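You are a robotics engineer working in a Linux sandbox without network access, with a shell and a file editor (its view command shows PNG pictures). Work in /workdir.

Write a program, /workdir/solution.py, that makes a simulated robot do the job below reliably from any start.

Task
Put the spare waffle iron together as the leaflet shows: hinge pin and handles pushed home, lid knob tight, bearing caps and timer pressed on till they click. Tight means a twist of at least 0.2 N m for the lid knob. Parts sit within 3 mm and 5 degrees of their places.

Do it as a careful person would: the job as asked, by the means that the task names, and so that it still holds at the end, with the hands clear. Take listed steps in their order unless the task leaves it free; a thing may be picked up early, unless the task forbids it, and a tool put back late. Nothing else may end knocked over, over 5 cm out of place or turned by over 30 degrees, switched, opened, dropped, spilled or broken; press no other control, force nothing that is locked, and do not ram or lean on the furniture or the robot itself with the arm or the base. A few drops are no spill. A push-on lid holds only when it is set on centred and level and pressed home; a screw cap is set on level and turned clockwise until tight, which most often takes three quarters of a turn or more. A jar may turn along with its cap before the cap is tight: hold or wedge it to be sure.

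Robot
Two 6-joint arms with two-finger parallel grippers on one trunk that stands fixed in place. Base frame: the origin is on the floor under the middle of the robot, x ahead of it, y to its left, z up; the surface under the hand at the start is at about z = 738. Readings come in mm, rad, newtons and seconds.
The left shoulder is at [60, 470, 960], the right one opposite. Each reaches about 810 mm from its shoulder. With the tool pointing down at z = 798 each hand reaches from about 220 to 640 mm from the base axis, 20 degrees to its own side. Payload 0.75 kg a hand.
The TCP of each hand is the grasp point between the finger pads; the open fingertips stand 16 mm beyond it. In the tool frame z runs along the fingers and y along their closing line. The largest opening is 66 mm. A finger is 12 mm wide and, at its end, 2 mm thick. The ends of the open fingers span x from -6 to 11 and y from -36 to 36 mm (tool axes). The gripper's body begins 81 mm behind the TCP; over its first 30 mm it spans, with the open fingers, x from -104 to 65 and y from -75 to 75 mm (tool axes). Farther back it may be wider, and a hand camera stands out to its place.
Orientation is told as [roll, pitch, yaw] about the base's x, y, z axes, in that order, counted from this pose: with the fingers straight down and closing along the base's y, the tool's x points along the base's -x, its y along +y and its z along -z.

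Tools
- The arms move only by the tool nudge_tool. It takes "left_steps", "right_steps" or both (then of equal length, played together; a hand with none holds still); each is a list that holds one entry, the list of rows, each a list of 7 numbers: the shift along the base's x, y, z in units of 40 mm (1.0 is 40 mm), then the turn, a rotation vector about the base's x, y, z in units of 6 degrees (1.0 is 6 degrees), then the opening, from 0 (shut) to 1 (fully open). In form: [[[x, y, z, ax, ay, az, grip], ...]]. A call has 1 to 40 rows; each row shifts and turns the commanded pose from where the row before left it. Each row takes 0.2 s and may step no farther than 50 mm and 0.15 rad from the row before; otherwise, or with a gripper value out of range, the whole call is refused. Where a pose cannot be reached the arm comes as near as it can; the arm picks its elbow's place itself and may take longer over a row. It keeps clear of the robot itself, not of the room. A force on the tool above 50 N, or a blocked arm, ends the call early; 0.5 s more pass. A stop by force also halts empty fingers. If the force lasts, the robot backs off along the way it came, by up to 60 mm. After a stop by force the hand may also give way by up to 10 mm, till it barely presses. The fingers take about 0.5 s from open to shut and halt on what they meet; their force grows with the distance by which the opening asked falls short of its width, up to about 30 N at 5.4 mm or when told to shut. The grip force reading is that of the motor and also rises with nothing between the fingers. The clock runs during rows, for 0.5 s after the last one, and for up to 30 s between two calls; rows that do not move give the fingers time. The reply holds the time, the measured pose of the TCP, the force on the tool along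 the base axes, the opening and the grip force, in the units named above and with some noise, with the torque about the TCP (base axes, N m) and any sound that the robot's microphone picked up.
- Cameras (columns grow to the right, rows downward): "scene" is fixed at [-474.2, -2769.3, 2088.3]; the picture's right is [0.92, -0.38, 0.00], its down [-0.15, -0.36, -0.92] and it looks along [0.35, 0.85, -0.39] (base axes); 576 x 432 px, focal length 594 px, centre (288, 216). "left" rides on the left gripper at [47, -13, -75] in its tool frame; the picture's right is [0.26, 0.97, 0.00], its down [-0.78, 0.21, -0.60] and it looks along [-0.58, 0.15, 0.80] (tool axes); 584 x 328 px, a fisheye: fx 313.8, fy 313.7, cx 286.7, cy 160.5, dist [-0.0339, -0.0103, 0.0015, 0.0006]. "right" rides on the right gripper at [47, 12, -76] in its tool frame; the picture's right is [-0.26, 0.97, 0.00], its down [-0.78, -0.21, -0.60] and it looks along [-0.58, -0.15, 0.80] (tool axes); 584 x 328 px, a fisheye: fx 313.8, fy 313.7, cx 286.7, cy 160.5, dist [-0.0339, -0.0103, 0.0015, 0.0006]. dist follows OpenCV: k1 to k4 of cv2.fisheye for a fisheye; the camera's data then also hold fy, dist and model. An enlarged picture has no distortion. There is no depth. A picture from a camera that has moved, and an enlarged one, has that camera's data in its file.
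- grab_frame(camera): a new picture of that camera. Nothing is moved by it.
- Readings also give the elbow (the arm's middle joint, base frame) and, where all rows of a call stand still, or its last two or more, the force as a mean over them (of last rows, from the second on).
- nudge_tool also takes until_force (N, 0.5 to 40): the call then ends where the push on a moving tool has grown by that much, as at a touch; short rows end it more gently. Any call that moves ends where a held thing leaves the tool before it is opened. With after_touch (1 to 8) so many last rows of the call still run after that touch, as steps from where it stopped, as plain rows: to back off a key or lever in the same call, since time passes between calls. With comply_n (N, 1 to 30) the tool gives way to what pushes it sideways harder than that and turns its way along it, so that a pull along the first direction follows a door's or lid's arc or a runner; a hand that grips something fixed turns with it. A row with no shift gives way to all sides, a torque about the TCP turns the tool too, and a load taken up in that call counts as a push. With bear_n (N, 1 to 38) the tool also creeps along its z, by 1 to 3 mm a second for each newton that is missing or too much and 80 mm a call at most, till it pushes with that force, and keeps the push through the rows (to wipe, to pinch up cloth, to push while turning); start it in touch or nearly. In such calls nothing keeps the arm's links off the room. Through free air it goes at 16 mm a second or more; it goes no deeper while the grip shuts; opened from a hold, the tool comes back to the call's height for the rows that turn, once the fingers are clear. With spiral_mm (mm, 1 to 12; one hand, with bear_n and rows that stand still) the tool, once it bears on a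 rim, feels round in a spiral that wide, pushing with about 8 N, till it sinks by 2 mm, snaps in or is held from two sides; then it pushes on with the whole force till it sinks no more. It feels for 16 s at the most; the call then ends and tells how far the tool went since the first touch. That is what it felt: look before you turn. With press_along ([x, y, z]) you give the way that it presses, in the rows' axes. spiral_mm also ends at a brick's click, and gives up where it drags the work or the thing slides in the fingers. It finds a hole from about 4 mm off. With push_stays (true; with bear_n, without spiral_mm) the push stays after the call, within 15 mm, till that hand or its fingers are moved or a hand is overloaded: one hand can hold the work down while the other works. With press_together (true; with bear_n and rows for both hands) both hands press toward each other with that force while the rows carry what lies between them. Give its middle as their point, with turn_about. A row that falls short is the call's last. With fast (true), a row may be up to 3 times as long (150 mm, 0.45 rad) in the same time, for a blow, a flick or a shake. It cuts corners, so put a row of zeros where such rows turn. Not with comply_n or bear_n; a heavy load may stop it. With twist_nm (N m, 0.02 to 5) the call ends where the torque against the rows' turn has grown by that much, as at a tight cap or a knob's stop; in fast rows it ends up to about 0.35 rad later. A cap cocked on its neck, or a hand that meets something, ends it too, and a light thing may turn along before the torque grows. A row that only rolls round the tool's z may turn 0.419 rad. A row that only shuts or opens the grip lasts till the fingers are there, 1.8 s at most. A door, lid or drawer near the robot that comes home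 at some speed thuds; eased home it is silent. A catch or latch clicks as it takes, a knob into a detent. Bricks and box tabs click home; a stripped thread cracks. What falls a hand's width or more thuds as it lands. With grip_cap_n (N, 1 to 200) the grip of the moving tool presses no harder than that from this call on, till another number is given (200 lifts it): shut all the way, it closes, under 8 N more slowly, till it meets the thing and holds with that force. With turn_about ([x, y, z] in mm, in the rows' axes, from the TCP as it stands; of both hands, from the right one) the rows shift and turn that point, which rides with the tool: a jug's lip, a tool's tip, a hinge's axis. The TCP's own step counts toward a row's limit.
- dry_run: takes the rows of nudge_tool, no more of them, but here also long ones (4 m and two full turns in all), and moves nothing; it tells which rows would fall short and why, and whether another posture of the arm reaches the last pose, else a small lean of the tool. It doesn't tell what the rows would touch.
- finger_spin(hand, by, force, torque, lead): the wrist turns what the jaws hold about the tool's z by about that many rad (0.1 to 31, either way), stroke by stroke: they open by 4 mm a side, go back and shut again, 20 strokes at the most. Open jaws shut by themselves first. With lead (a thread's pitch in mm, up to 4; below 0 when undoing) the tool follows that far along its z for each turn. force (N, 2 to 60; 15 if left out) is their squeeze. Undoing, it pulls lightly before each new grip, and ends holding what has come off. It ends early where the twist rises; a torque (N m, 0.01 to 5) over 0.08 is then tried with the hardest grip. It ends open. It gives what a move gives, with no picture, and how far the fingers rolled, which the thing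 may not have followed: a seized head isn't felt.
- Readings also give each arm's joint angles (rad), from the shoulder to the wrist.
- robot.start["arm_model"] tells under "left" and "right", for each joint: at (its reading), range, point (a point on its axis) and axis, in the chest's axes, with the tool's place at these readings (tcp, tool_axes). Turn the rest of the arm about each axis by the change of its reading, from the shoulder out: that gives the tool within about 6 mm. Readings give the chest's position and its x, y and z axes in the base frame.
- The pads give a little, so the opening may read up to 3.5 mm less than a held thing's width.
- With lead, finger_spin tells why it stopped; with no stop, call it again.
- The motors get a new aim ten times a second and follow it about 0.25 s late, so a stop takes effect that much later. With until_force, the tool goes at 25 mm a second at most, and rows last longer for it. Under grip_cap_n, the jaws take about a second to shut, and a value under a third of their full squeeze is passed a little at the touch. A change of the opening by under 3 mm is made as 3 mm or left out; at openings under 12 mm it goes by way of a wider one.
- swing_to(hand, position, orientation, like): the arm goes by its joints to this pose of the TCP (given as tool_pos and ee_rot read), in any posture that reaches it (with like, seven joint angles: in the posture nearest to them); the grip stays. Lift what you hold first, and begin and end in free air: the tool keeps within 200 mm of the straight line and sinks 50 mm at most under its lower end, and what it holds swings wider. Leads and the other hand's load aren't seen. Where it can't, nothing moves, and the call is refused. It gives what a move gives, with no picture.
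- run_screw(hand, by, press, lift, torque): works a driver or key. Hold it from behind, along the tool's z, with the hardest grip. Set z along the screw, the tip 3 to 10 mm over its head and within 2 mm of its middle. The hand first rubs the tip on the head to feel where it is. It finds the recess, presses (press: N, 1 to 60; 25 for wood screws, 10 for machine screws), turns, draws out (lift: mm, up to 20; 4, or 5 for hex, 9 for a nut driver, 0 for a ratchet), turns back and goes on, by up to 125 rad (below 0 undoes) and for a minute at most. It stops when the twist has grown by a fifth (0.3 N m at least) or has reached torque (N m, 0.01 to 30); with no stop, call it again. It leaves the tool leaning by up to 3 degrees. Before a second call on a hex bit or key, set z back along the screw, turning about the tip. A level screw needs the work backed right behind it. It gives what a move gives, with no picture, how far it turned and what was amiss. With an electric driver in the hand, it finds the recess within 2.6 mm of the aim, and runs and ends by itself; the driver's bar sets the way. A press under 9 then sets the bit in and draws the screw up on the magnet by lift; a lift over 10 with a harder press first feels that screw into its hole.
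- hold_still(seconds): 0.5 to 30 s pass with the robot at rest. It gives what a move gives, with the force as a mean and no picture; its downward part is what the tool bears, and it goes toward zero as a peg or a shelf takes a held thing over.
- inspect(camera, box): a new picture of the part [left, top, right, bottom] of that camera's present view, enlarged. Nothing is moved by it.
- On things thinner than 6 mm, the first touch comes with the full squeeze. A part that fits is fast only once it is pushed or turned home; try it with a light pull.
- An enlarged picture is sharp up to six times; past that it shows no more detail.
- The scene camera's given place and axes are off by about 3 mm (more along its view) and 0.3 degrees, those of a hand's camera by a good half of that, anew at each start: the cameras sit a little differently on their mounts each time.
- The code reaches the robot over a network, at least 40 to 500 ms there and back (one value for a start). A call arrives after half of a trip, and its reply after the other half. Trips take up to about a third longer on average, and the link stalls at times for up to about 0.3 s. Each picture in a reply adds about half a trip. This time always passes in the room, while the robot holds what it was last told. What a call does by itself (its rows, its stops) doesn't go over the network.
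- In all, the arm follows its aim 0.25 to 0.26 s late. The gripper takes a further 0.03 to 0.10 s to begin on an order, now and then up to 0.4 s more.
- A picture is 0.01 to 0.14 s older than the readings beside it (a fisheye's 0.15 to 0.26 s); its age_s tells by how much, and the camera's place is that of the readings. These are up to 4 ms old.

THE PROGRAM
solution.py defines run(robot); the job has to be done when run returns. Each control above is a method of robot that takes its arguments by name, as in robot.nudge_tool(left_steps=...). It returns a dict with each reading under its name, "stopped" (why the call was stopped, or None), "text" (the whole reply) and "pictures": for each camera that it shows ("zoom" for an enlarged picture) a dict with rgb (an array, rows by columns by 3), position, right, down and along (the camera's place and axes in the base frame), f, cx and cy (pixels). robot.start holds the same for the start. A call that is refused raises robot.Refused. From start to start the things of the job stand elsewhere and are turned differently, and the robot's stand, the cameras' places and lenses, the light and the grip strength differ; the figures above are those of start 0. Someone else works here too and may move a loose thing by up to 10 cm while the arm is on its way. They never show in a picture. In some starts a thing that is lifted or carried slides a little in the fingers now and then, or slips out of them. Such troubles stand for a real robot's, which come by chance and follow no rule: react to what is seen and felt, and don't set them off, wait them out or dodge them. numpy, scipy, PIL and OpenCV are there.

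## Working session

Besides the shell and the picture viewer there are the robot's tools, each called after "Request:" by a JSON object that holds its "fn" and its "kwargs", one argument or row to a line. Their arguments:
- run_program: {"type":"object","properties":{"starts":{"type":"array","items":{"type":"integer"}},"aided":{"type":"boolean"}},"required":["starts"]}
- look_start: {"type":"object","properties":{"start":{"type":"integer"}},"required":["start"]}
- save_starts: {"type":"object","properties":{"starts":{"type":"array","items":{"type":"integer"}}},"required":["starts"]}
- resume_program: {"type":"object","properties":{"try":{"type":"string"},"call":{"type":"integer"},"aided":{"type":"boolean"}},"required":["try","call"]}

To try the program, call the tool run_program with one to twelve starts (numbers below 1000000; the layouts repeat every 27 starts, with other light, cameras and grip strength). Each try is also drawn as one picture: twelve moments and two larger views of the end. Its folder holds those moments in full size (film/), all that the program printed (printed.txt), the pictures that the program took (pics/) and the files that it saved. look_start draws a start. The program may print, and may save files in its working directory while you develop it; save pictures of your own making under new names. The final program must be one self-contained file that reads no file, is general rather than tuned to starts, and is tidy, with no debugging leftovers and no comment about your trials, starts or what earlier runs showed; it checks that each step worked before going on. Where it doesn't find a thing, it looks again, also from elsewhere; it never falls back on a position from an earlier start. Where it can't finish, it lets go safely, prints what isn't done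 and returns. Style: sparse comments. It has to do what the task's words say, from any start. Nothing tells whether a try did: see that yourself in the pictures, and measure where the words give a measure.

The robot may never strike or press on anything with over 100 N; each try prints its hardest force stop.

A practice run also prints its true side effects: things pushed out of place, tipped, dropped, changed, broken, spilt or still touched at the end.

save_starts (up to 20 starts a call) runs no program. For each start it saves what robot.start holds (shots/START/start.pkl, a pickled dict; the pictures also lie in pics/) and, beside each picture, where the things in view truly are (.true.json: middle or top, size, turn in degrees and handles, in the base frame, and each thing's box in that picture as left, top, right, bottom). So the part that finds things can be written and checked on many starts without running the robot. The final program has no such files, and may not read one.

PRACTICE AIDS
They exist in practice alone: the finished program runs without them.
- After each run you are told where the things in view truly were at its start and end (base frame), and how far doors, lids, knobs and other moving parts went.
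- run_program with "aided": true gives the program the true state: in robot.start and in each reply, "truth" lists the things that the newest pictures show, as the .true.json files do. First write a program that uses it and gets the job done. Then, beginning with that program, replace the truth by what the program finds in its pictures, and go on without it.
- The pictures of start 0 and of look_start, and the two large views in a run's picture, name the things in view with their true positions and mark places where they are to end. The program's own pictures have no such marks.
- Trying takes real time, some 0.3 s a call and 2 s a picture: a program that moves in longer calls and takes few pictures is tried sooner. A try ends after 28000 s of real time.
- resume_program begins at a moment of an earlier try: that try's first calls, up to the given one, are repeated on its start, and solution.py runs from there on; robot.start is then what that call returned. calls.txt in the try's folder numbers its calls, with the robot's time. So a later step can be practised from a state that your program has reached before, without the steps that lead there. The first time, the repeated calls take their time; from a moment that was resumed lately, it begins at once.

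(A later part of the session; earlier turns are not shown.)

```bash
cd /workdir && cat src/m_job.py
```

```text
# ---------------------------------------------------------------- the leaflet's steps

ORDER = (PAN, BLOCK, BLOCK, HOUSING, CAP, CAP, HANDLE, EARED, BOSSED, LID, PIN, KNOB, TIMER, HANDLE)
ROLL, TIGHT, TIGHT_AT_LEAST = 2.6, 0.5, 0.36
CAP_PRESSES = presses_on((0, 0, 36.2), EY, 26) + presses_on((0, 0, 36.2), EX, 16)
TIMER_PRESSES = presses_on((0, 0, 19.5), EX, 30)
PIN_PRESSES = presses_on((0, -28, 20), EX, 14)


class Job(Pair):
    done = 0

    def steps(self):
        frame, housing, lid = self.frame, self.housing, self.lid
        handle = lambda base, z: Seat(HANDLE, base, flat(221, 0, z), 66, -EX, (-37, 0, 10))
        return [(self.fit_pan, Seat(PAN, frame, flat(0, 0, 18), 5)),
                *[(self.fit_block, Seat(BLOCK, frame, flat(x, 0, 92), 12)) for x in (-150, 150)],
                (self.fit_housing, Seat(HOUSING, frame, flat(0, 0, 106), 12)),
                *[(self.fit_clip, Seat(CAP, frame, flat(x, 0, 104), 28, short=4)) for x in (-150, 150)],
                (self.fit_handle, handle(housing, 10)),
                (self.fit_eared, Seat(EARED, housing, flat(0, 0, 4), 22, short=7)),
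                (self.fit_bossed, Seat(BOSSED, housing, flat(0, 0, 23), 6)),
                (self.fit_lid, Seat(LID, housing, flat(0, 0, 30), 15, mouth=(-116, 0, -8))),
                (self.fit_pin, Seat(PIN, housing, flat(-116, -13, 30), 60, EY, (0, 45, 10))),
                (self.fit_knob, Seat(KNOB, lid, flat(0, 0, 35), 15.6, short=5)),
                (self.fit_clip, Seat(TIMER, lid, flat(57.75, 0, 36), 10, short=3.5)),
                (self.fit_handle, handle(lid, 12))]

    def plug_in(self, seat, arms, grips=None):
        self.install(seat, arms, lambda arm: self.enter(arm, seat) and self.slide_in(arm, seat), grips)

    def lay_on(self, seat, arms, within):
        def go_in(arm):
            self.advance(arm, lambda: seat.tool(), -EZ, 5.0, 2.0, step=3.0)
            self.true_up(arm, seat, within)
            return seat.out() < 4
        self.install(seat, arms, go_in)

    def insist(self, seat, *limits):
        if not seat.holds(*limits):
            seat.part.fitted = False
            raise Trouble(f"the {seat.kind.name} does not sit in its place")

    def fit_pan(self, seat):
        self.lay_on(seat, [self.right], 1.2)
        self.insist(seat, 1.5, 2.4, 3)

    def fit_block(self, seat):
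        self.plug_in(seat, self.arms[::-1])
        self.insist(seat, 2.5)

    def fit_housing(self, seat):
        if not seat.part.fitted:
            self.stage_housing(seat)
            self.bring_by_both(seat, self.left)
            self.release_by_both(seat.part, seat.base, seat.local)
        self.review(seat)
        self.insist(seat, 2.5)

    def fit_clip(self, seat):
        clicks = self.clicks
        self.plug_in(seat, self.arms[::-1])
        self.insist(seat, 6.5)
        self.press(seat, CAP_PRESSES if seat.kind is CAP else TIMER_PRESSES, 38.0)
        if self.clicks == clicks:
            self.review(seat)
            self.insist(seat, 4, 2.5, 5)
            if self.tries < 2 or not seat.holds(1.0):
                raise Trouble(f"the {seat.kind.name} has not clicked")

    def push_home(self, seat, face):
        for _ in range(2):
            if seat.out() > 1.0:
                self.poke(self.right, seat, face)
        if not seat.holds(1.8, 4, 45):
            raise Trouble(f"the {seat.kind.name} is not home")

    def fit_handle(self, seat):
        go_in = lambda arm: self.enter(arm, seat) and (self.slide_in(arm, seat, 2) or seat.out() < 25)
        self.install(seat, [self.right], go_in, [g for g in every_grip(HANDLE) if g.T[0, 0] > 0])
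        self.push_home(seat, vec(37, 0, 12))

    def fit_eared(self, seat):
        """Both hands bring the grid into the housing; then the right one sways its ears into the notches."""
        part, arm = seat.part, self.right
        if not part.fitted:
            self.stage_eared(seat)
            self.bring_by_both(seat, arm)
            self.leave(self.left)
            try:
                self.sway_in(arm, seat)
            finally:
                self.release_by_both(part, seat.base, seat.local)
        self.review(seat)
        self.insist(seat, 2.0, 2.8, 1.8)

    def sway_in(self, arm, seat):
        part, held = seat.part, inv(seat.part.local)
        ear = apply(held, PAD)
        for k in range(4):
            self.advance(arm, lambda: seat.pose() @ held, -EZ, 4.0, 2.0, step=3.0)
            self.study(arm, seat, 1.5)
            self.report(seat)
            if seat.holds(1.8, 4, 1.8):
                return self.true_up(arm, seat, 1.3)
            self.play(arm, [seat.pose(-1) @ pose(ear + 2.5 * np.sin(a / 3) * EX, rz((1.5 + k) * DEG * np.sin(a)))
                            @ pose(-ear) @ held for a in np.arange(1, 37) * np.pi / 6], -2 * EZ)

    def fit_bossed(self, seat):
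        """The left arm cannot hold the grid out so far, so the frame comes to meet it."""
        if not seat.part.fitted and seat.part.centre()[1] > 0:
            self.frame_to_left(615)
        self.lay_on(seat, self.arms, 1.0)
        self.insist(seat, 1.8, 2.5, 2.5)

    def fit_lid(self, seat):
        """The lid goes over the grid's stud first, then its knuckle is swayed in between the lugs."""
        self.slide_frame(self.stops[1], self.left)
        x, y = apply(inv(self.housing.pose()), self.of_kind(BOSSED)[0].pose()[:3, 3])[:2]
        stud = Seat(LID, self.housing, flat(x, y, 30, y / 116), 25, mouth=seat.mouth, short=19)
        stud.part = self.lid

        def go_in(arm):
            if not self.enter(arm, stud):
                return False
            self.play(arm, [stud.pose(19 - k / 4) @ flat(0, 0, 0, 2.5 * DEG * np.sin(k * np.pi / 4))
                            @ inv(self.lid.local) for k in range(1, 37)])
            self.study(arm, seat, 2.0)
            self.report(seat)
            if apply(inv(seat.pose()) @ self.lid.pose(), (-116, 0, 0))[2] > 15:
                return False
            self.advance(arm, lambda: seat.tool(), -EZ, 6.0, 2.0, step=3.0)
            self.true_up(arm, seat, 0.9, (48, 0, 0))
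            return seat.out() < 3
        self.install(stud, [self.right], go_in, [g for g in every_grip(LID) if g.T[0, 0] > 0])
        self.report(seat)
        self.insist(seat, 2.0, 4.0, 3)

    def fit_pin(self, seat):
        self.plug_in(seat, [self.right], [g for g in every_grip(PIN) if g.T[1, 0] < 0])
        self.push_home(seat, vec(0, -45, 10))
        for _ in range(2):
            if abs(seat.part.pose()[2, 0]) > 2.5 * DEG:
                self.press(seat, PIN_PRESSES, 2.0)
                self.review(seat)

    def roll(self, arm, q, start, end, step=0.14, **how):
        """Turns the wrist alone; the other joints stay at q."""
        self.get_in_step(arm)
        angles = np.linspace(start, end, int(abs(end - start) / step) + 2)[1:]
        return self.send({arm: arm.rows([np.r_[q[:5], a] for a in angles]) + arm.still(2)}, **how)

    def stroke(self, arm, seat, sense):
        """Grips the knob and turns it once as far as the wrist goes; True if it has become tight."""
        self.set_grip(arm, 44)
        self.roll(arm, arm.q, arm.q[5], -sense * ROLL)
        axis = lambda: apply(seat.pose(), (0, 0, 14)) + seat.aside()
        self.settle(arm, lambda: pose(axis() + PAD[2] * EZ, rz(yaw_of(arm.pose() @ pose(R=DOWN))) @ DOWN), 0.7, 3)
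        q = arm.q
        self.set_grip(arm, 0)
        if arm.width < 22:
            raise Trouble("the fingers missed the lid knob")
        if self.roll(arm, q, q[5], sense * ROLL, **({"twist_nm": 0.25} if sense > 0 else {})):
            return False
        twists = [0.0]
        for aim in np.arange(arm.q[5], min(arm.q[5] + 0.8, ROLL + 0.35), 3 * DEG):
            self.roll(arm, q, aim, aim + 3 * DEG, 0.03)
            twists.append(abs(self.reply[arm.hand + "_moment"][2]))
            if min(twists[-2:]) > TIGHT:
                break
        self.roll(arm, q, arm.q[5], arm.q[5])
        return np.mean(twists[-3:]) > TIGHT_AT_LEAST

    def turn_knob(self, seat, senses):
        """Makes strokes till the knob is tight; False if they run out first."""
        arm, knob, tight = self.right, seat.part, False
        _, grip = self.handiest([arm], knob, spin_grips())
        self.reach_for(arm, knob, grip)
        self.watch(self.left, knob.centre())
        for sense in senses:
            tight = self.stroke(arm, seat, sense)
            self.unsettle(0.5)
            knob.loosen(spread(0.5, 0.5, 1.5, 1, 1, 0.1))
            for view in self.pictures([self.left], knob.centre(), 200):
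                self.measure_work(view)
            self.report(seat)
            if tight:
                break
        self.draw_back(arm, 46)
        self.review(seat)
        return tight

    def fit_knob(self, seat):
        if not seat.part.fitted:
            stud = apply(inv(self.lid.pose()), self.of_kind(BOSSED)[0].pose()[:3, 3])
            seat.local = flat(*np.clip(stud[:2], -0.8, 0.8), 35)
            self.plug_in(seat, [self.right], spin_grips())
            self.insist(seat, 9)
        if not self.turn_knob(seat, [1] * 9):
            raise Trouble("the lid knob does not get tight")
        if not seat.holds(2.0):
            self.turn_knob(seat, [-1] * 3)
            raise Trouble("the lid knob binds before it is down")

    def centre_lid(self, seat):
        """The lid can swing a little on its pin, and the knob's twist takes it along."""
        arm, stem = self.right, vec(165, 0, 22)
        for _ in range(4):
            _, grip = self.handiest([arm], self.lid, grips_at(stem, EY, 14.2, play=9))
            self.make_way(arm, self.lid.pose() @ grip.T @ pose(-55 * EZ))
            self.unsettle()
            for view in self.pictures(self.arms[::-1], apply(self.lid.pose(), stem), 300):
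                self.measure_work(view)
            self.report(seat)
            if abs(seat.aside(stem) @ seat.pose()[:3, 1]) < 1.5:
                return
            self.reach_for(arm, self.lid, grip)
            self.set_grip(arm, 0)
            aside = lambda: apply(inv(seat.pose() @ grip.T) @ arm.pose(), PAD)[1] * arm.pose()[:3, 1]
            goal = shifted(arm.pose(), -aside())
            self.advance(arm, lambda: goal, -unit(aside()), 3.0, near=0.2, step=1.5)
            self.relax(arm)
            self.lid.put(self.housing, seat.local, spread(0.7, 1.0, 0.3, 0.2, 0.2, 0.5))
            self.draw_back(arm, grip.opening)
        if not seat.holds(2.0, 2.0, 1.0):
            raise Trouble("the lid does not lie square on the housing")

    def free_hands(self):
        for arm in self.arms:
            part = arm.held
            if part is not None and not arm.has_hold():
                arm.held, arm.borne = None, 0.0
                part.put(self.table, self.laid_like(part, UPRIGHT), np.zeros((6, 6)))
                self.lose(part)
            if arm.held is None and arm.touching is not None:
                self.relax(arm)
                self.draw_back(arm, arm.width + 16)
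        for arm in self.arms:
            if arm.held is not None:
                self.put_back(arm)
            arm.grip = 1.0

    def attempt(self, action, most):
        for self.tries in range(most):
            try:
                if self.tries:
                    self.free_hands()
                if self.tries and self.frame.fitted:
                    self.find_work()
                if self.lost:
                    self.survey()
                return action()
            except (Trouble, self.robot.Refused, np.linalg.LinAlgError) as trouble:
                self.troubled(trouble)
                if self.tries == most - 1 or isinstance(trouble, Missing):
                    raise

    def troubled(self, trouble):
        pass

    def do_step(self, step, seat):
        if seat.part is None or not seat.part.fitted:
            hand = min(SIDE, key=lambda hand: outreach(hand, seat.pose()))
            seat.part = min((p for p in self.of_kind(seat.kind) if not p.fitted), key=lambda p: outreach(hand, p.pose()))
        step(seat)

    def recheck(self, step, seat):
        """Does a step again if its part has worked loose since."""
        if seat.part.fitted:
            self.look_over(min(self.arms, key=lambda arm: outreach(arm.hand, seat.pose())), seat.part)
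            seat.part.loosen(spread(*0.3 + 1.5 * np.abs(seat.local_way), 1, 1, 1))
            self.review(seat)
        if not (seat.part.fitted and seat.holds(1.3, 3, 4)):
            self.do_step(step, seat)

    def assemble(self, steps):
        self.frame.fitted = True
        for step, seat in steps:
            self.attempt(lambda: self.do_step(step, seat), 5)
            self.done += 1

    def check_over(self, steps):
        self.attempt(lambda: self.centre_lid(next(seat for _, seat in steps if seat.kind is LID)), 3)
        for step, seat in steps:
            if seat.kind in (HANDLE, PIN) or self.pops and seat.kind in (CAP, TIMER):
                self.attempt(lambda: self.recheck(step, seat), 3)

    def work(self):
        for arm in self.arms:
            self.rest(arm)
        for arm in self.arms[::-1]:
            self.calibrate_mount(arm)
            self.get_bearings(arm)
            self.rest(arm)
        self.survey()
        self.plan_table()
        self.attempt(self.prepare, 8)
        steps = self.steps()
        self.assemble(steps)
        self.check_over(steps)

    def stand_back(self):
        for action in (self.free_hands, self.free_hands, lambda: self.rest(self.left), lambda: self.rest(self.right)):
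            try:
                action()
            except (Trouble, self.robot.Refused) as trouble:
                print(f"While clearing the hands: {trouble}.")


def run(robot):
    job = Job(robot)
    try:
        job.work()
        print("The waffle iron is assembled.")
    except (Trouble, robot.Refused, np.linalg.LinAlgError) as trouble:
        print(f"Stopped: {trouble}. Not done: {', '.join(k.name for k in ORDER[job.done:]) or 'the last check'}.")
    finally:
        job.stand_back()
```

```bash
cd /workdir && cat src/i_survey.py
```

```text
# ---------------------------------------------------------------- looking over the table

LARGE = (FRAME, EARED, BOSSED, LID, HOUSING, PAN)
SMALL = (BLOCK, HANDLE, PIN, TIMER, CAP, KNOB)
PAIRS = (BLOCK, HANDLE, CAP)
LOOKS = {"right": ((400, -560), (690, -620), (640, -360), (590, -150), (380, -260), (380, -80)),
         "left": ((400, 260), (680, 380), (630, 140), (560, -80), (380, -20))}
MIDDLES = ((600, -150), (660, -230), (560, -60), (700, -80), (500, -260), (450, -100), (600, 80), (600, -400))
STENCILS = {}


def mouth_shape():
    s = Shape(1.0)
    s.prism(rectangle(pm(8), pm(6.1, 10))[::-1], (-35.6, 20), "x", caps=(CREASE, None), sides=False)
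    return s.done()


MOUTH = mouth_shape()


def telltale(kind, X):
    """The edges that tell a part from one that is much like it, or from itself turned round."""
    x, y, z = X.T
    return {EARED: abs(y) > 88, HOUSING: (z > 28) | (x > 182), PAN: z > 17, LID: abs(x) > 97}.get(kind, z > 16)


def by_pieces(fit, kind):
    """For each third of a part and for its telltale: the share that is in view, and how much of that fits."""
    eye = inv(fit.C)[:3, 3]
    X, seen, _ = fit.shape.facing(eye)
    seen[seen] = ~fit.shape.hides(X[seen], eye)
    along = X[:, np.ptp(X[:, :2], axis=0).argmax()]
    third = np.digitize(along, np.percentile(along[seen], (33, 67)))
    pieces = np.array([third == 0, third == 1, third == 2, telltale(kind, X)])
    t = fit.trace(9999)
    if len(t.uv) < 12:
        return np.zeros((2, 4))
    t.search(4)
    trust = t.pull(fit.C, max(1.0, 0.25 * fit.view.cam.f[0] / np.linalg.norm(eye)))[1]
    shown = pieces[:, t.index].sum(1)
    return shown / (pieces[:, seen].sum(1) + 1e-9), pieces[:, t.index] @ trust / (shown + 1e-9)


class Trial:
    """A kind of part tried at a place in a view."""

    def __init__(self, kind, local, fit, bar):
        self.kind, self.local, self.fit, self.rank, self.good = kind, local, fit, 0.0, False
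        if fit.shown > (60 if kind in LARGE else 10) and fit.strain < 30:
            shares, fits = by_pieces(fit, kind)
            worth = fit.worth() - max(0.0, 0.5 - tint(fit.view, kind, fit.C))
            self.rank = worth + 0.4 * (fits[3] - 0.5) * (shares[3] > 0.2) - 0.12 * (kind in (PAN, BOSSED))
            self.good = worth > bar and fits.min() > 0.35 and shares.min() > (0.4 if kind in LARGE else 0.7)


class Finder(Rig):
    def __init__(self, robot):
        super().__init__(robot)
        self.probe = Part(self.belief, KNOB, self.table, np.eye(4), np.zeros((6, 6)))
        self.turn, self.leads, self.handled = 0, [], []

    def of_kind(self, kind):
        return [p for p in self.parts if p.kind is kind]

    def missing(self):
        return [k for k in LARGE + SMALL if len(self.of_kind(k)) < 1 + (k in PAIRS)]

    def unexplained(self, view, claimed=()):
        """The pixels that show no known thing."""
        back, other = inv(view.arm.eye.pose()), self.other(view.arm)
        covered = np.zeros(view.free.shape, np.uint8)
        clouds = [(apply(p.pose(), p.kind.coarse), 7) for p in self.parts] + [(P, 7) for P in claimed] + [
            (self.leaflet, 11), (apply(other.pose(), hand_points(66)), 15), (other.limbs(), 45)]
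        for P, radius in clouds:
            P = apply(back, P)
            P = P[P[:, 2] > 20]
            sizes = radius * view.cam.f[0] / np.linalg.norm(P, axis=1)
            for uv, size in zip(view.cam.pixels(P).round().astype(int).tolist(), sizes.round().astype(int).tolist()):
                cv2.circle(covered, uv, size, 1, -1)
        return covered == 0

    def candidates(self, view, kind, free):
        if kind not in STENCILS:
            STENCILS[kind] = [(rest, Stencil(kind, rest)) for rest in [UPRIGHT] + toppled(kind)]
        eye, found = inv(self.table.pose()) @ view.arm.eye.pose(), []
        low, high = np.maximum(eye[:2, 3] - 430, (260 if kind in LARGE else 200, -860)), np.minimum(eye[:2, 3] + 430, (880, 620))
        for rest, stencil in STENCILS[kind][:None if self.turn or kind in self.handled else 1]:
            sweep = Sweep(view, inv(eye), stencil, low, high, free)
            found += [(score, [T @ rest for T in poses])
                      for score, poses in sweep.places(kind.turns if abs(rest[2, 2]) > 0.5 else 1, 2 if kind in LARGE else 3)]
        return [(score, poses) for score, poses in found if np.linalg.norm((poses[0] - eye)[:3, 3]) < 600]

    def trial(self, view, kind, local, leeway):
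        probe = self.probe
        probe.kind, probe.shape = kind, kind.shape
        probe.put(self.table, local, lying(local, 60, 30))
        wide = self.expect(view, probe)
        sight, up = unit(kind.shape.middle - inv(wide.C0)[:3, 3]), local[2, :3]
        pinned = np.zeros((6, 6))
        pinned[:3, :3] = (np.eye(3) - np.outer(sight, sight)) / leeway ** 2
        pinned[3:, 3:] = np.outer(up, up) * (kind.shape.size / leeway) ** 2
        S = np.linalg.inv(np.linalg.inv(wide.S) + pinned)
        wide.C = Fit(view, kind.shape, wide.C0, (S + S.T) / 2, wide.others).best(self.belief.dice).C
        return Trial(kind, local, wide.refine(), 0.58 - 0.04 * self.turn)

    def adopt(self, trial):
        kind, local, fit, view = trial.kind, trial.local, trial.fit, trial.fit.view
        part = next((p for p in self.lost if p.kind is kind), None)
        if part is None:
            part = Part(self.belief, kind, self.table, local, lying(local, 60, 30))
        else:
            self.lost.remove(part)
            part.put(self.table, local, lying(local, 60, 30))
        self.belief.take(view.arm.eye, part, fit)
        part.trust, part.sense = 1, 0.0
        self.parts.append(part)
        self.record(view, part, fit, True)
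        self.check_ends(view, part)

    def crowded(self, kind, local):
        P = apply(self.table.pose() @ local, kind.coarse)
        return any((nearest(cKDTree(apply(p.pose(), p.kind.coarse)[:, :2]), P[:, :2], 6) < 6).mean() > 0.2
                   for p in self.parts if p.parent is self.table)

    def find_large(self, view):
        """The best fit goes first; one that is too little in view is not taken, but keeps others off its place."""
        free, claimed = self.unexplained(view), []
        hints = [(kind, view.arm.eye.pose(), self.table.pose() @ T) for kind in self.missing() if kind in LARGE
                 for score, poses in self.candidates(view, kind, free) if score > 0.2 for T in poses]
        while hints:
            trials = [self.trial(view, kind, self.sighted_anew(view, eye, T), 5.0) for kind, eye, T in hints]
            self.noted(view, trials)
            best = max(trials, key=lambda t: t.rank)
            if best.good:
                self.adopt(best)
            elif best.rank > 0.55:
                claimed.append(apply(view.arm.eye.pose() @ best.fit.C, best.kind.coarse))
                self.follow_up(best)
            hints = [h for h, t in zip(hints, trials) if t.rank > 0.35 and t.kind in self.missing()
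                     and t is not best and (gap(t.local, best.local)[0] > 100 or best.rank < 0.55 and not best.good)]
        return claimed

    def sighted_anew(self, view, eye, T):
        """The place on the table that a view shows where it showed T, when its camera was thought to be at eye."""
        now = inv(self.table.pose()) @ view.arm.eye.pose()
        T = now @ inv(eye) @ T
        return flat(*(now + (T - now) * now[2, 3] / (now - T)[2, 3])[:2, 3], 0, yaw_of(T))

    def find_small(self, view, claimed):
        """Each place that may show a small part is enlarged, and all kinds that come into question are tried on it."""
        free, arm = self.unexplained(view, claimed), view.arm
        hints = [(score, kind, T) for kind in self.missing() if kind in SMALL
                 for score, poses in self.candidates(view, kind, free) if score > 0.45 for T in poses]
        for _, _, at in sorted(hints, key=lambda h: -h[0]):
            here = [h for h in hints if gap(h[2], at)[0] < 25]
            hints = [h for h in hints if gap(h[2], at)[0] >= 25]
            here = [(kind, T) for _, kind, T in here if kind in self.missing() and not self.crowded(kind, T)]
            if here:
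                close = self.picture(arm, apply(self.table.pose() @ at, (0, 0, 15)), 130)
                trials = [self.trial(close, kind, T, 3.0) for kind, T in here]
                self.noted(close, trials)
                best = max(trials, key=lambda t: t.rank)
                if best.good:
                    self.adopt(best)
                else:
                    self.follow_up(best)

    def follow_up(self, trial):
        if trial.rank > 0.68 - 0.06 * self.turn:
            self.leads.append((trial.kind, trial.fit.view.arm.eye.pose() @ trial.fit.C))

    def noted(self, view, trials):
        pass

    def check_ends(self, view, part):
        """A handle is open at one end only; True if it turns out to lie the other way round."""
        if part.kind is not HANDLE:
            return False
        fit, flip = self.expect(view, part), flat(0, 0, 0, np.pi)
        for k, C in ((1, fit.C), (-1, fit.C @ flip)):
            sight = inv(C)[:3, 3] - (-37, 0, 10)
            pixels = -unit(sight)[0] * 12 * view.cam.f[0] / np.linalg.norm(sight)
            t = Trace(view, MOUTH, C, fit.others)
            if pixels > 9 and len(t.uv) > 35:
                t.search(4)
                shown = t.pull(C, 1.0 + pixels / 30)[1].mean()
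                part.sense += k * (shown - 0.52) * min(pixels / 15, 2.0)
                self.noted_end(view, part, k, pixels, shown)
        if part.sense < 0:
            part.sense = -part.sense
            part.put(part.parent, part.local @ flip, spread(1.5, 1.5, 0.5, 0.5, 0.5, 1.5))
            return True
        return False

    def noted_end(self, *a):
        pass

    def measure_all(self, view, but=None, within=420):
        """Checks the parts near the camera; one that is missed in plain view too often counts as lost."""
        eye = view.arm.eye.pose()[:3, 3]
        near = [p for p in self.parts if p is not but and np.linalg.norm(p.centre() - eye) < within]
        for part in sorted(near, key=lambda p: (p.trust < 2, -p.shape.size)):
            if part.trust < 2 and not self.in_plain_view(view, part):
                continue
            seen = self.measure(view, part, 0.41 if part.trust > 1 else 0.51 - 0.03 * self.turn)
            part.trust = min(3, part.trust + (seen is True) - (seen is False and self.in_plain_view(view, part)))
            if part.trust <= 0 and part.parent is self.table and not part.fitted:
                self.lose(part)

    def scan(self, arm):
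        view = self.picture(arm)
        self.measure_all(view, within=640)
        self.find_small(view, self.find_large(view))

    def find_mouth(self, arm, part):
        """Looks at a handle from one of its ends."""
        sideways = lambda T: -abs(unit((T @ arm.eye.local)[:3, 3] - part.centre()) @ part.pose()[:3, 0])
        poses = [T for far in (230, 300, 380) for T in self.viewpoints(arm, part.centre(), far, (45, 35, 55))]
        if self.go_to_any(arm, sorted(poses, key=lambda T: sideways(T) + 0.1 * self.belief.dice.rand())):
            self.measure_all(self.picture(arm))
            close = self.picture(arm, part.centre(), 110)
            if part in self.parts and self.measure(close, part) and self.check_ends(close, part):
                self.measure(close, part)

    def in_plain_view(self, view, part):
        fit = self.expect(view, part)
        return by_pieces(fit, part.kind)[0].mean() > 0.7 and np.linalg.norm(fit.C[:3, 3]) < 540

    def look_at(self, arm, at, distance):
        at = at + self.belief.dice.randn(3) * (20, 20, 0) * self.turn
        steepness = np.roll((70, 60, 50, 40), -self.turn)
        if self.go_to_any(arm, self.viewpoints(arm, at, distance, steepness, (290, 120))):
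            self.scan(arm)

    def spot_frame(self, view):
        known, self.parts = self.parts, []
        trials = [self.trial(view, FRAME, T, 5.0) for _, poses in self.candidates(view, FRAME, view.free) for T in poses]
        self.parts = known
        self.noted(view, trials)
        best = max(trials, key=lambda t: t.rank, default=None)
        if best is None or not best.good:
            return False
        if self.parts:
            fit = self.expect(view, self.parts[0])
            fit.C = best.fit.C
            self.belief.take(view.arm.eye, self.parts[0], fit.refine())
            self.record(view, self.parts[0], fit, True)
            return fit.strain < 25
        self.adopt(best)
        return True

    def view_frame(self, arm, wrists):
        """Measures the frame with the wrist turned in some ways; returns how often that worked."""
        frame, seen = self.parts[0], 0
        for wrist in wrists:
            self.leaflet = apply(frame.pose(), crust(corners(pm(260), (135, 345), (0, 275)), 12.0))
            poses = [T for far in (400, 480) for T in self.viewpoints(arm, frame.centre(), far, (60, 70, 50, 40))]
            if self.go_to_any(arm, sorted(poses, key=lambda T: np.abs(arm.joints(T)[3::2] - wrist).sum())):
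                seen += bool(self.measure(self.picture(arm), frame, 0.5))
        return seen

    def get_bearings(self, arm):
        """A hand's camera points some degrees off at first; views of the frame from several sides tell how far."""
        before, parts = self.belief.snapshot(), list(self.parts)
        for k, spot in enumerate(MIDDLES):
            self.turn = k // 3
            at = parts[0].centre() + (*np.subtract(spot, MIDDLES[0]) / 3, 0) if parts else apply(self.table.pose(), (*spot, 0))
            if self.go_to_any(arm, self.viewpoints(arm, at, 450, np.roll((70, 60, 50, 40), -self.turn), (290, 120))):
                if self.spot_frame(self.picture(arm)) and self.view_frame(arm, ((0.5, 1), (-0.5, -1), (0, 0))) > 1:
                    self.parts[0].trust = 3
                    return
            self.belief.restore(before)
            self.parts = list(parts)
        raise Trouble("the frame is not found")

    def survey(self):
        """Looks over the table till each part has been seen twice, in each round from other places."""
        self.handled = [p.kind for p in self.lost]
        arms = self.arms if self.lost and self.lost[0].centre()[1] > 0 else self.arms[::-1]
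        for self.turn in range(4):
            for arm in arms:
                mine = lambda T: outreach(arm.hand, T) < outreach(self.other(arm).hand, T)
                self.leads += [(p.kind, p.pose()) for p in self.lost if mine(p.pose()) and not self.turn]
                looks = list(LOOKS[arm.hand])
                for _ in range(16):
                    self.leads = [(k, T) for k, T in self.leads if k in self.missing()]
                    lead = next((k for k, (_, T) in enumerate(self.leads) if mine(T)), None)
                    if lead is not None and (self.lost or not looks):
                        kind, T = self.leads.pop(lead)
                        self.look_at(arm, apply(T, kind.shape.middle), 300 + kind.shape.size)
                        self.leads = [(k, B) for k, B in self.leads if gap(T, B)[0] > 60]
                    elif looks and self.missing():
                        self.look_at(arm, apply(self.table.pose(), (*looks.pop(0), 0)), 450 - 35 * self.turn)
                for part in list(self.parts):
                    if part in self.parts and part.trust < 2 and mine(part.pose()):
                        self.look_at(arm, part.centre(), 260 + part.shape.size)
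                for part in self.of_kind(HANDLE):
                    if part.sense < 0.25 and mine(part.pose()) and not part.fitted:
                        self.find_mouth(arm, part)
                self.rest(arm)
        self.turn = 0
        if self.missing():
            raise Missing("not found: " + ", ".join(kind.name for kind in self.missing()))
```

```bash
cd /workdir && cat src/l_pair.py; cat src/dev_kin.py; cat kin2.sh; cat exp14.py; cat mk.sh
```

```text
# ---------------------------------------------------------------- parts that take both hands

OVER = 56
BOTH_GRIPS = {HOUSING: (grips_at((-116, 0, 40), EY, 55, play=5.5), grips_at((232, 0, 22), EY, 14.6, play=10)),
              EARED: ([g for g in every_grip(EARED) if apply(g.T, PAD)[1] > 35],
                      [g for g in every_grip(EARED) if apply(g.T, PAD)[1] < -100])}


def passing(poses, step):
    """The poses on a way through the given ones."""
    found = []
    for A, B in zip(poses, poses[1:]):
        far, turned = gap(A, B)
        n = int(max(far, 300 * turned) / step) + 1
        found += [blend(A, B, (k + 1) / n) for k in range(n)]
    return found


def level_with(T, B):
    return shifted(T, (B - T)[2, 3] * EZ)


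class Pair(Fitter):
    def plan_both(self, seat, start, rooms=None):
        """The handiest (cost, left grip, right grip) to bring a part from start to its seat, or None."""
        rooms = rooms or [Room(self, arm, False, [seat.part]) for arm in self.arms]
        way = [start, level_with(start, seat.pose(OVER))]
        way += passing([way[1], seat.pose(OVER)], 110) + [seat.pose(seat.short)]
        options = []
        for arm, room, grips in list(zip(self.arms, rooms, BOTH_GRIPS[seat.kind]))[::-1]:
            options.insert(0, [])
            rated = [(g.cost + self.worst_stance(arm, [T @ g.T for T in way], seat.kind.weight / 2), g) for g in grips]
            for cost, g in sorted(rated, key=lambda r: r[0]):
                if cost < np.inf and len(options[0]) < 5 and arm.joints(start @ g.T @ pose(-55 * EZ)) is not None:
                    spare = [room.clearance(arm.joints(T @ g.T), g.opening) for T in (start, seat.pose(seat.short + 3))]
                    if min(spare) > 0.5:
                        options[0].append((cost + max(0, 9 - spare[0]) / 12, g, apply(g.T, hand_points(g.opening))))
            if not options[0]:
                return None
        pairs = [(a + b, left, right) for a, left, P in options[0] for b, right, Q in options[1]
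                 if nearest(cKDTree(P), Q, 50).min() > 48]
        return min(pairs, key=lambda p: p[0], default=None)

    def better_places(self, seat, places):
        """Those poses on the table from which both hands take a part clearly more easily than from where it lies."""
        if seat.part.parent is not self.table:
            return []
        now = self.plan_both(seat, seat.part.pose())
        rooms = [Room(self, arm, False, [seat.part] + self.loose_small()) for arm in self.arms]
        plans = [(self.plan_both(seat, self.table.pose() @ T, rooms), T) for T in places]
        return sorted(((plan[0], T) for plan, T in plans if plan and (not now or plan[0] < now[0] - 0.6)), key=lambda p: p[0])

    def stage_housing(self, seat):
        places = self.better_places(seat, [T for _, T in sorted(self.housing_places(), key=lambda p: p[0])[:72:3]])
        if places:
            self.move_large(self.housing, self.left, places)

    def plan_slide(self, part, goal, room):
        """A grip and the stops by which the left hand draws a part over the table to goal, or None."""
        arm, start = self.left, part.pose()
        goal = min(alike(part.kind, goal), key=lambda T: gap(T, start)[1])
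        rated = [(g.cost + self.worst_stance(arm, [start @ g.T @ pose(-55 * EZ), start @ g.T, goal @ g.T]), g)
                 for g in every_grip(part.kind)]
        apart = min(10, nearest(room.things, apply(start, part.kind.coarse), 20).min() - 1)
        for cost, grip in sorted(rated, key=lambda r: r[0])[:40]:
            for aside in ((x, y, 0) for y in (0, 25, 50) for x in (80, 160, 240) if cost < np.inf):
                stops = [pose(goal[:3, 3] + aside, start[:3, :3]), goal]
                poses = passing([start] + stops, 25)
                path = [arm.joints(T @ grip.T) for T in poses]
                if all(q is not None and room.clearance(q, grip.opening) > 3
                       and nearest(room.things, apply(T, part.kind.coarse), 20).min() > apart for q, T in zip(path, poses)):
                    return grip, stops
        return None

    def slide(self, arm, part, grip, stops):
        self.reach_for(arm, part, grip)
        self.grasp(arm, part, grip)
        arm.borne, arm.borne_at, arm.touching = part.kind.weight / 2, PAD, None
        try:
            for T in passing([part.pose()] + stops, 90):
                self.glide(arm, shifted(T, 5 * EZ) @ inv(part.local), 8)
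            arm.touching = self.table
            self.advance(arm, lambda: stops[-1] @ inv(part.local), -EZ, 4.0, 2.0)
        finally:
            local = self.laid_like(part, UPRIGHT)
            self.let_go(arm, self.table, local, lying(local, 2.0, 2.0))
        self.sight(arm, part)

    def stage_eared(self, seat):
        """Draws the grid to the frame's front left corner, where the right hand gets at one of its ears."""
        part, corner = seat.part, apply(self.frame.local, (-270, -20, 0))
        places = [T for turn in (25, 40, 55) for _, T in sorted(
            self.spots(part, [flat(0, 0, 0, turn * DEG)], 14, self.loose_small()),
            key=lambda spot: np.linalg.norm(spot[1][:3, 3] - corner))[:40:4]]
        self.face_right(part)
        room = Room(self, self.left, False, [part] + self.loose_small())
        for _, T in self.better_places(seat, places):
            if plan := self.plan_slide(part, self.table.pose() @ T, room):
                swept = [apply(B, EARED.coarse) for B in passing([part.pose()] + plan[1], 25)]
                self.clear_spot(np.vstack(swept + [apply(T, 1.25 * EARED.coarse)]))
                self.slide(self.left, part, *plan)
                return self.face_right(part)

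    def face_right(self, part):
        """Both ears are alike; the one that the right hand takes counts as the front one."""
        if part.pose()[:2, 1] @ (1, 0.5) < 0:
            part.put(part.parent, part.local @ flat(0, 0, 0, np.pi), spread(1.5, 1.5, 0.5, 0.3, 0.3, 1.5))

    def holders(self, part):
        return [arm for arm in self.arms if arm.held is part and arm.has_hold()]

    def carry(self, part, goals, step):
        """Moves a part through some poses with the hands that hold it."""
        arms, now, helper = self.holders(part), part.pose(), self.other(part.parent)
        poses = passing([now] + goals, step)
        paths = {arm: [arm.joints(T @ inv(now) @ arm.pose(), 0.0) for T in poses] for arm in arms}
        if any(q is None for path in paths.values() for q in path):
            raise Trouble(f"the hands do not reach with the {part.kind.name}")
        pad = lambda arm: apply(inv(part.pose()) @ arm.pose(), PAD)
        pivot, was = pad(part.parent), pad(helper)
        for arm in arms:
            self.get_in_step(arm)
        if not self.send({arm: arm.rows(path) + arm.still(2) for arm, path in paths.items()}):
            raise Trouble(f"the hands were stopped with the {part.kind.name}")
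        for arm in arms:
            if arm.touching is None:
                arm.learn()
        if helper in arms:
            turn = np.cross(unit(was - pivot), unit(pad(helper) - pivot))
            part.local = part.local @ pose(pivot, rot(turn)) @ pose(-pivot)

    def study_by_both(self, part, much=1.0):
        if len(self.holders(part)) < 2:
            raise Trouble(f"the {part.kind.name} slipped out")
        pivot = pose(apply(inv(part.local), PAD))
        doubt = lambda k: part.loosen(seen_from(pivot, spread(0.8, 0.6, 0.8, 1.0, 0.5, 0.3) * k * k))
        doubt(much)
        for arm in self.arms:
            view = self.picture(arm)
            self.search(view, [part], doubt)
            self.measure_work(view)

    def lower_by_both(self, seat):
        part = seat.part
        for k in range(4):
            for out in (12, 5, 3):
                self.study_by_both(part)
                self.carry(part, [seat.pose(seat.depth + out)], 4)
            for arm in self.arms:
                arm.touching = seat.base
            for out in [*range(seat.depth, int(seat.short) - 1, -3)] + [-2] * (not seat.short):
                sway = [shifted(seat.pose(out + 2), 0.8 * k * seat.across(a)) for a in range(7) if k and out > 3]
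                self.carry(part, sway + [seat.pose(out)], 2)
            self.unsettle()
            self.study_by_both(part)
            self.report(seat)
            if seat.out() < 1.5 * seat.short + 2.5 and seat.turned() < 4:
                return
            self.carry(part, [seat.pose(seat.depth + 12)], 4)
            for arm in self.arms:
                arm.touching = None
        raise Trouble(f"the {part.kind.name} does not go in")

    def share_load(self, part):
        levers = [np.linalg.norm(apply(part.pose(), part.kind.centre) - arm.pose()[:3, 3]) for arm in self.arms]
        for arm, lever in zip(self.arms, levers[::-1]):
            arm.held, arm.slipped, arm.touching = part, False, None
            arm.borne, arm.borne_at = part.kind.weight * lever / sum(levers), PAD

    def bring_by_both(self, seat, lead):
        """Lifts a part over the posts and lowers it into its seat; lead is the hand with the firmer grip."""
        part, start = seat.part, (seat.part.parent, seat.part.local)
        plan = self.plan_both(seat, part.pose())
        if plan is None:
            raise Trouble(f"the hands do not both get at the {part.kind.name}")
        for arm, arm.hold in zip(self.arms, plan[1:]):
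            self.reach_for(arm, part, arm.hold)
        for arm in self.arms:
            arm.grip = 0.0
        self.send({arm: arm.still(5) for arm in self.arms})
        part.put(lead, inv(lead.pose()) @ part.pose(), spread(1, 1, 0.5, 1, 0.5, 0.5))
        self.share_load(part)
        try:
            if len(self.holders(part)) < 2:
                raise Trouble(f"the fingers missed the {part.kind.name}")
            self.carry(part, [shifted(part.pose(), 25 * EZ)], 5)
            self.study_by_both(part, 2)
            self.carry(part, [level_with(start[0].pose() @ start[1], seat.pose(OVER)), seat.pose(OVER)], 11)
            self.lower_by_both(seat)
        except Trouble:
            self.bring_down(seat, start)
            raise

    def bring_down(self, seat, start):
        """Ends a carry that has gone wrong: back at its start if that can be, else where the part is."""
        part, ends = seat.part, [start, (seat.base, seat.local)]
        holders, over_start = self.holders(part), level_with(start[0].pose() @ start[1], seat.pose(OVER))
        below = [end for end in ends if np.linalg.norm((end[0].pose() @ end[1] - part.pose())[:2, 3]) < 20]
        end = None
        try:
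            if len(holders) == 1:
                part.put(holders[0], inv(holders[0].pose()) @ part.pose(), spread(1, 1, 1, 1, 1, 1))
                self.leave(self.other(holders[0]))
                if not below:
                    self.catch_again(part, holders[0])
            if len(self.holders(part)) == 2 and not (below and below[0] is start):
                self.carry(part, [level_with(part.pose(), over_start), over_start], 8)
                below = [start]
            if holders:
                self.carry(part, [below[0][0].pose() @ below[0][1]], 5)
                end = below[0]
        finally:
            if end is None:
                for arm in self.holders(part):
                    self.advance(arm, lambda: level_with(arm.pose(), shifted(self.table.pose(), 30 * EZ)), -EZ, 3.0, step=8.0)
            self.release_by_both(part, *(end or (self.table, self.laid_like(part, UPRIGHT))))
            if end is None:
                self.lose(part)

    def catch_again(self, part, holder):
        """Takes hold again of the end that has slipped from one hand, and lifts it as it was."""
        arm, level, held, fits = self.other(holder), part.pose(), part.local, []
        holder.touching = part
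        views = [self.picture(eye) for eye in self.arms]
        for angle in np.arange(-48, 49, 4) * DEG:
            local = pose(PAD, ry(angle)) @ pose(-PAD) @ held
            cov = seen_from(inv(local) @ pose(PAD), spread(2, 1, 2, 2, 2.5, 2))
            part.put(holder, local, cov)
            if part.centre()[2] < apply(level, part.shape.middle)[2] + 1:
                found = [self.expect(view, part).best(self.belief.dice) for view in views]
                fits.append((sum(max(0, f.worth() - 0.35) * min(f.shown, 120) for f in found), local, cov))
        part.put(holder, *max(fits, key=lambda f: f[0])[1:])
        if not any([self.measure(view, part) for view in views]):
            raise Trouble(f"the {part.kind.name} hangs out of sight")
        _, arm.hold = self.handiest([arm], part, BOTH_GRIPS[part.kind][self.arms.index(arm)], [level])
        self.reach_for(arm, part, arm.hold)
        self.set_grip(arm, 0)
        self.share_load(part)
        if not arm.has_hold():
            raise Trouble(f"the fingers missed the {part.kind.name}")
        self.carry(part, [level], 5)

    def leave(self, arm):
        arm.held, arm.borne = None, 0.0
        self.get_in_step(arm)
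        self.relax(arm)
        self.draw_back(arm, arm.hold.opening)

    def release_by_both(self, part, base, local):
        arms = [arm for arm in self.arms if arm.held is part]
        part.put(base, local, spread(2, 2, 2, 2, 1, 1))
        part.fitted = base is not self.table
        for arm in arms:
            arm.borne, arm.held, arm.touching = 0.0, None, part
            self.get_in_step(arm)
        self.relax(*arms)
        for arm in arms:
            arm.grip = arm.hold.opening / 66
        self.send({arm: arm.still(4) for arm in arms})
        for arm in arms:
            self.draw_back(arm, arm.hold.opening)

class Kin:
    """kinematic stand-in: arms go exactly where planned, pictures always agree"""
    def send(self, plans, **how):
        for arm in plans:
            arm.q = arm.last.copy()
            arm.width = 66 * arm.grip if arm.grip > 0 or getattr(arm, 'meets', None) is None else arm.meets
        self.calls += 1
        return True
    calls = pics = 0
    def get_in_step(self, arm): pass
    def picture(self, arm, *a):
        self.pics += 1
        return type('V', (), dict(arm=arm))
    def measure(self, view, part, least=0): return True
    def measure_work(self, *a, **k): return True
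    def measure_all(self, *a, **k): pass
    def troubled(self, t):
        import traceback; say('TROUBLE', t); traceback.print_exc(file=OUT); print('   trouble', self.doing, t)
    def press(self, *a):
        super().press(*a); self.clicks += 1
    def move_large(self, part, *a):
        print(' mv', part.kind.name[:3], end=''); super().move_large(part, *a)
    def stroke(self, *a): return True
    def draw_nearer(self, part):
        was = part.pose(); super().draw_nearer(part); print('   drag', part.kind.name, gap(was, part.pose())[0].round())
    def poke(self, *a): super().poke(*a)
    def fit_handle(self, seat):
        super().fit_handle(seat); self.poke(self.right, seat, vec(37, 0, 12))
    def do_step(self, step, seat):
        self.doing = seat.kind.name; say(' step', seat.kind.name); super().do_step(step, seat)
    doing = 'table'
    def calibrate_mount(self, arm): pass
    def study_by_both(self, *a): pass
    def bring_by_both(self, seat, lead):
        plan = self.plan_both(seat, seat.part.pose())
        if plan:
            for arm, g in zip(self.arms, plan[1:]): arm.meets = g.width
            print('   both', seat.kind.name[:5], seat.part.pose()[:2, 3].round(), round(yaw_of(seat.part.pose()) / DEG), '%.1f' % plan[0], *[(int(apply(g.T, PAD)[0]), round(np.arccos(-g.T[2, 2] * .99999) / DEG), round(Room(self, a, False, [seat.part]).clearance(a.joints(seat.part.pose() @ g.T), g.opening)), round(float(a.effort(a.joints(B @ g.T), seat.kind.weight / 2)), 1)) for a, g, B in zip(self.arms, plan[1:], (seat.pose(), seat.part.pose()))], end='')
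        super().bring_by_both(seat, lead)
    def grasp(self, arm, part, grip):
        arm.meets = grip.width
        super().grasp(arm, part, grip)
    def take(self, arm, part, grip):
        T = part.pose() @ grip.T
        say('  take', part.kind.name, arm.hand, 'r %.0f tilt %.0f slant %.0f' % (np.linalg.norm((T[:3, 3] - shoulder(arm.hand))[:2]), np.arccos(-T[2, 2] * .99999) / DEG, grip.slant / DEG))
        super().take(arm, part, grip)
    def let_go(self, arm, base, local, cov):
        T = arm.pose()
        say('     put', 'r %.0f tilt %.0f effort %.1f' % (np.linalg.norm((T[:3, 3] - shoulder(arm.hand))[:2]), np.arccos(-T[2, 2] * .99999) / DEG, arm.effort(arm.q, arm.held.kind.weight)))
        super().let_go(arm, base, local, cov)
for _name in ('learn',): pass
#!/bin/bash
# kin2.sh "list A" "list B"
cd /workdir
OMP_NUM_THREADS=1 OPENBLAS_NUM_THREADS=1 TAG=a python kin.py "$1" a > tmp/kin_a.txt 2>&1 &
OMP_NUM_THREADS=1 OPENBLAS_NUM_THREADS=1 TAG=b python kin.py "$2" a > tmp/kin_b.txt 2>&1; wait
cat tmp/kin_a.txt tmp/kin_b.txt
python - <<'PY'
import re
for tag in 'ab':
    for b in open(f'/workdir/runs/tmp/{tag}/out.txt').read().split('START ')[1:]:
        if 'TROUBLE' in b: print(b.split()[0], ' '.join(re.findall(r', in (\w+)',b)), '|', b[:b.index('TROUBLE')].strip().split('\n')[-1][:80])
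PY

def run(robot):
    w = Full(Spy(robot)); w.moves = []
    full_run(w, w.work)
#!/bin/bash
# usage: mk.sh extra files...
cat src/[a-z]_*.py "$@" > solution.py && python -m py_compile solution.py && wc -l solution.py
```

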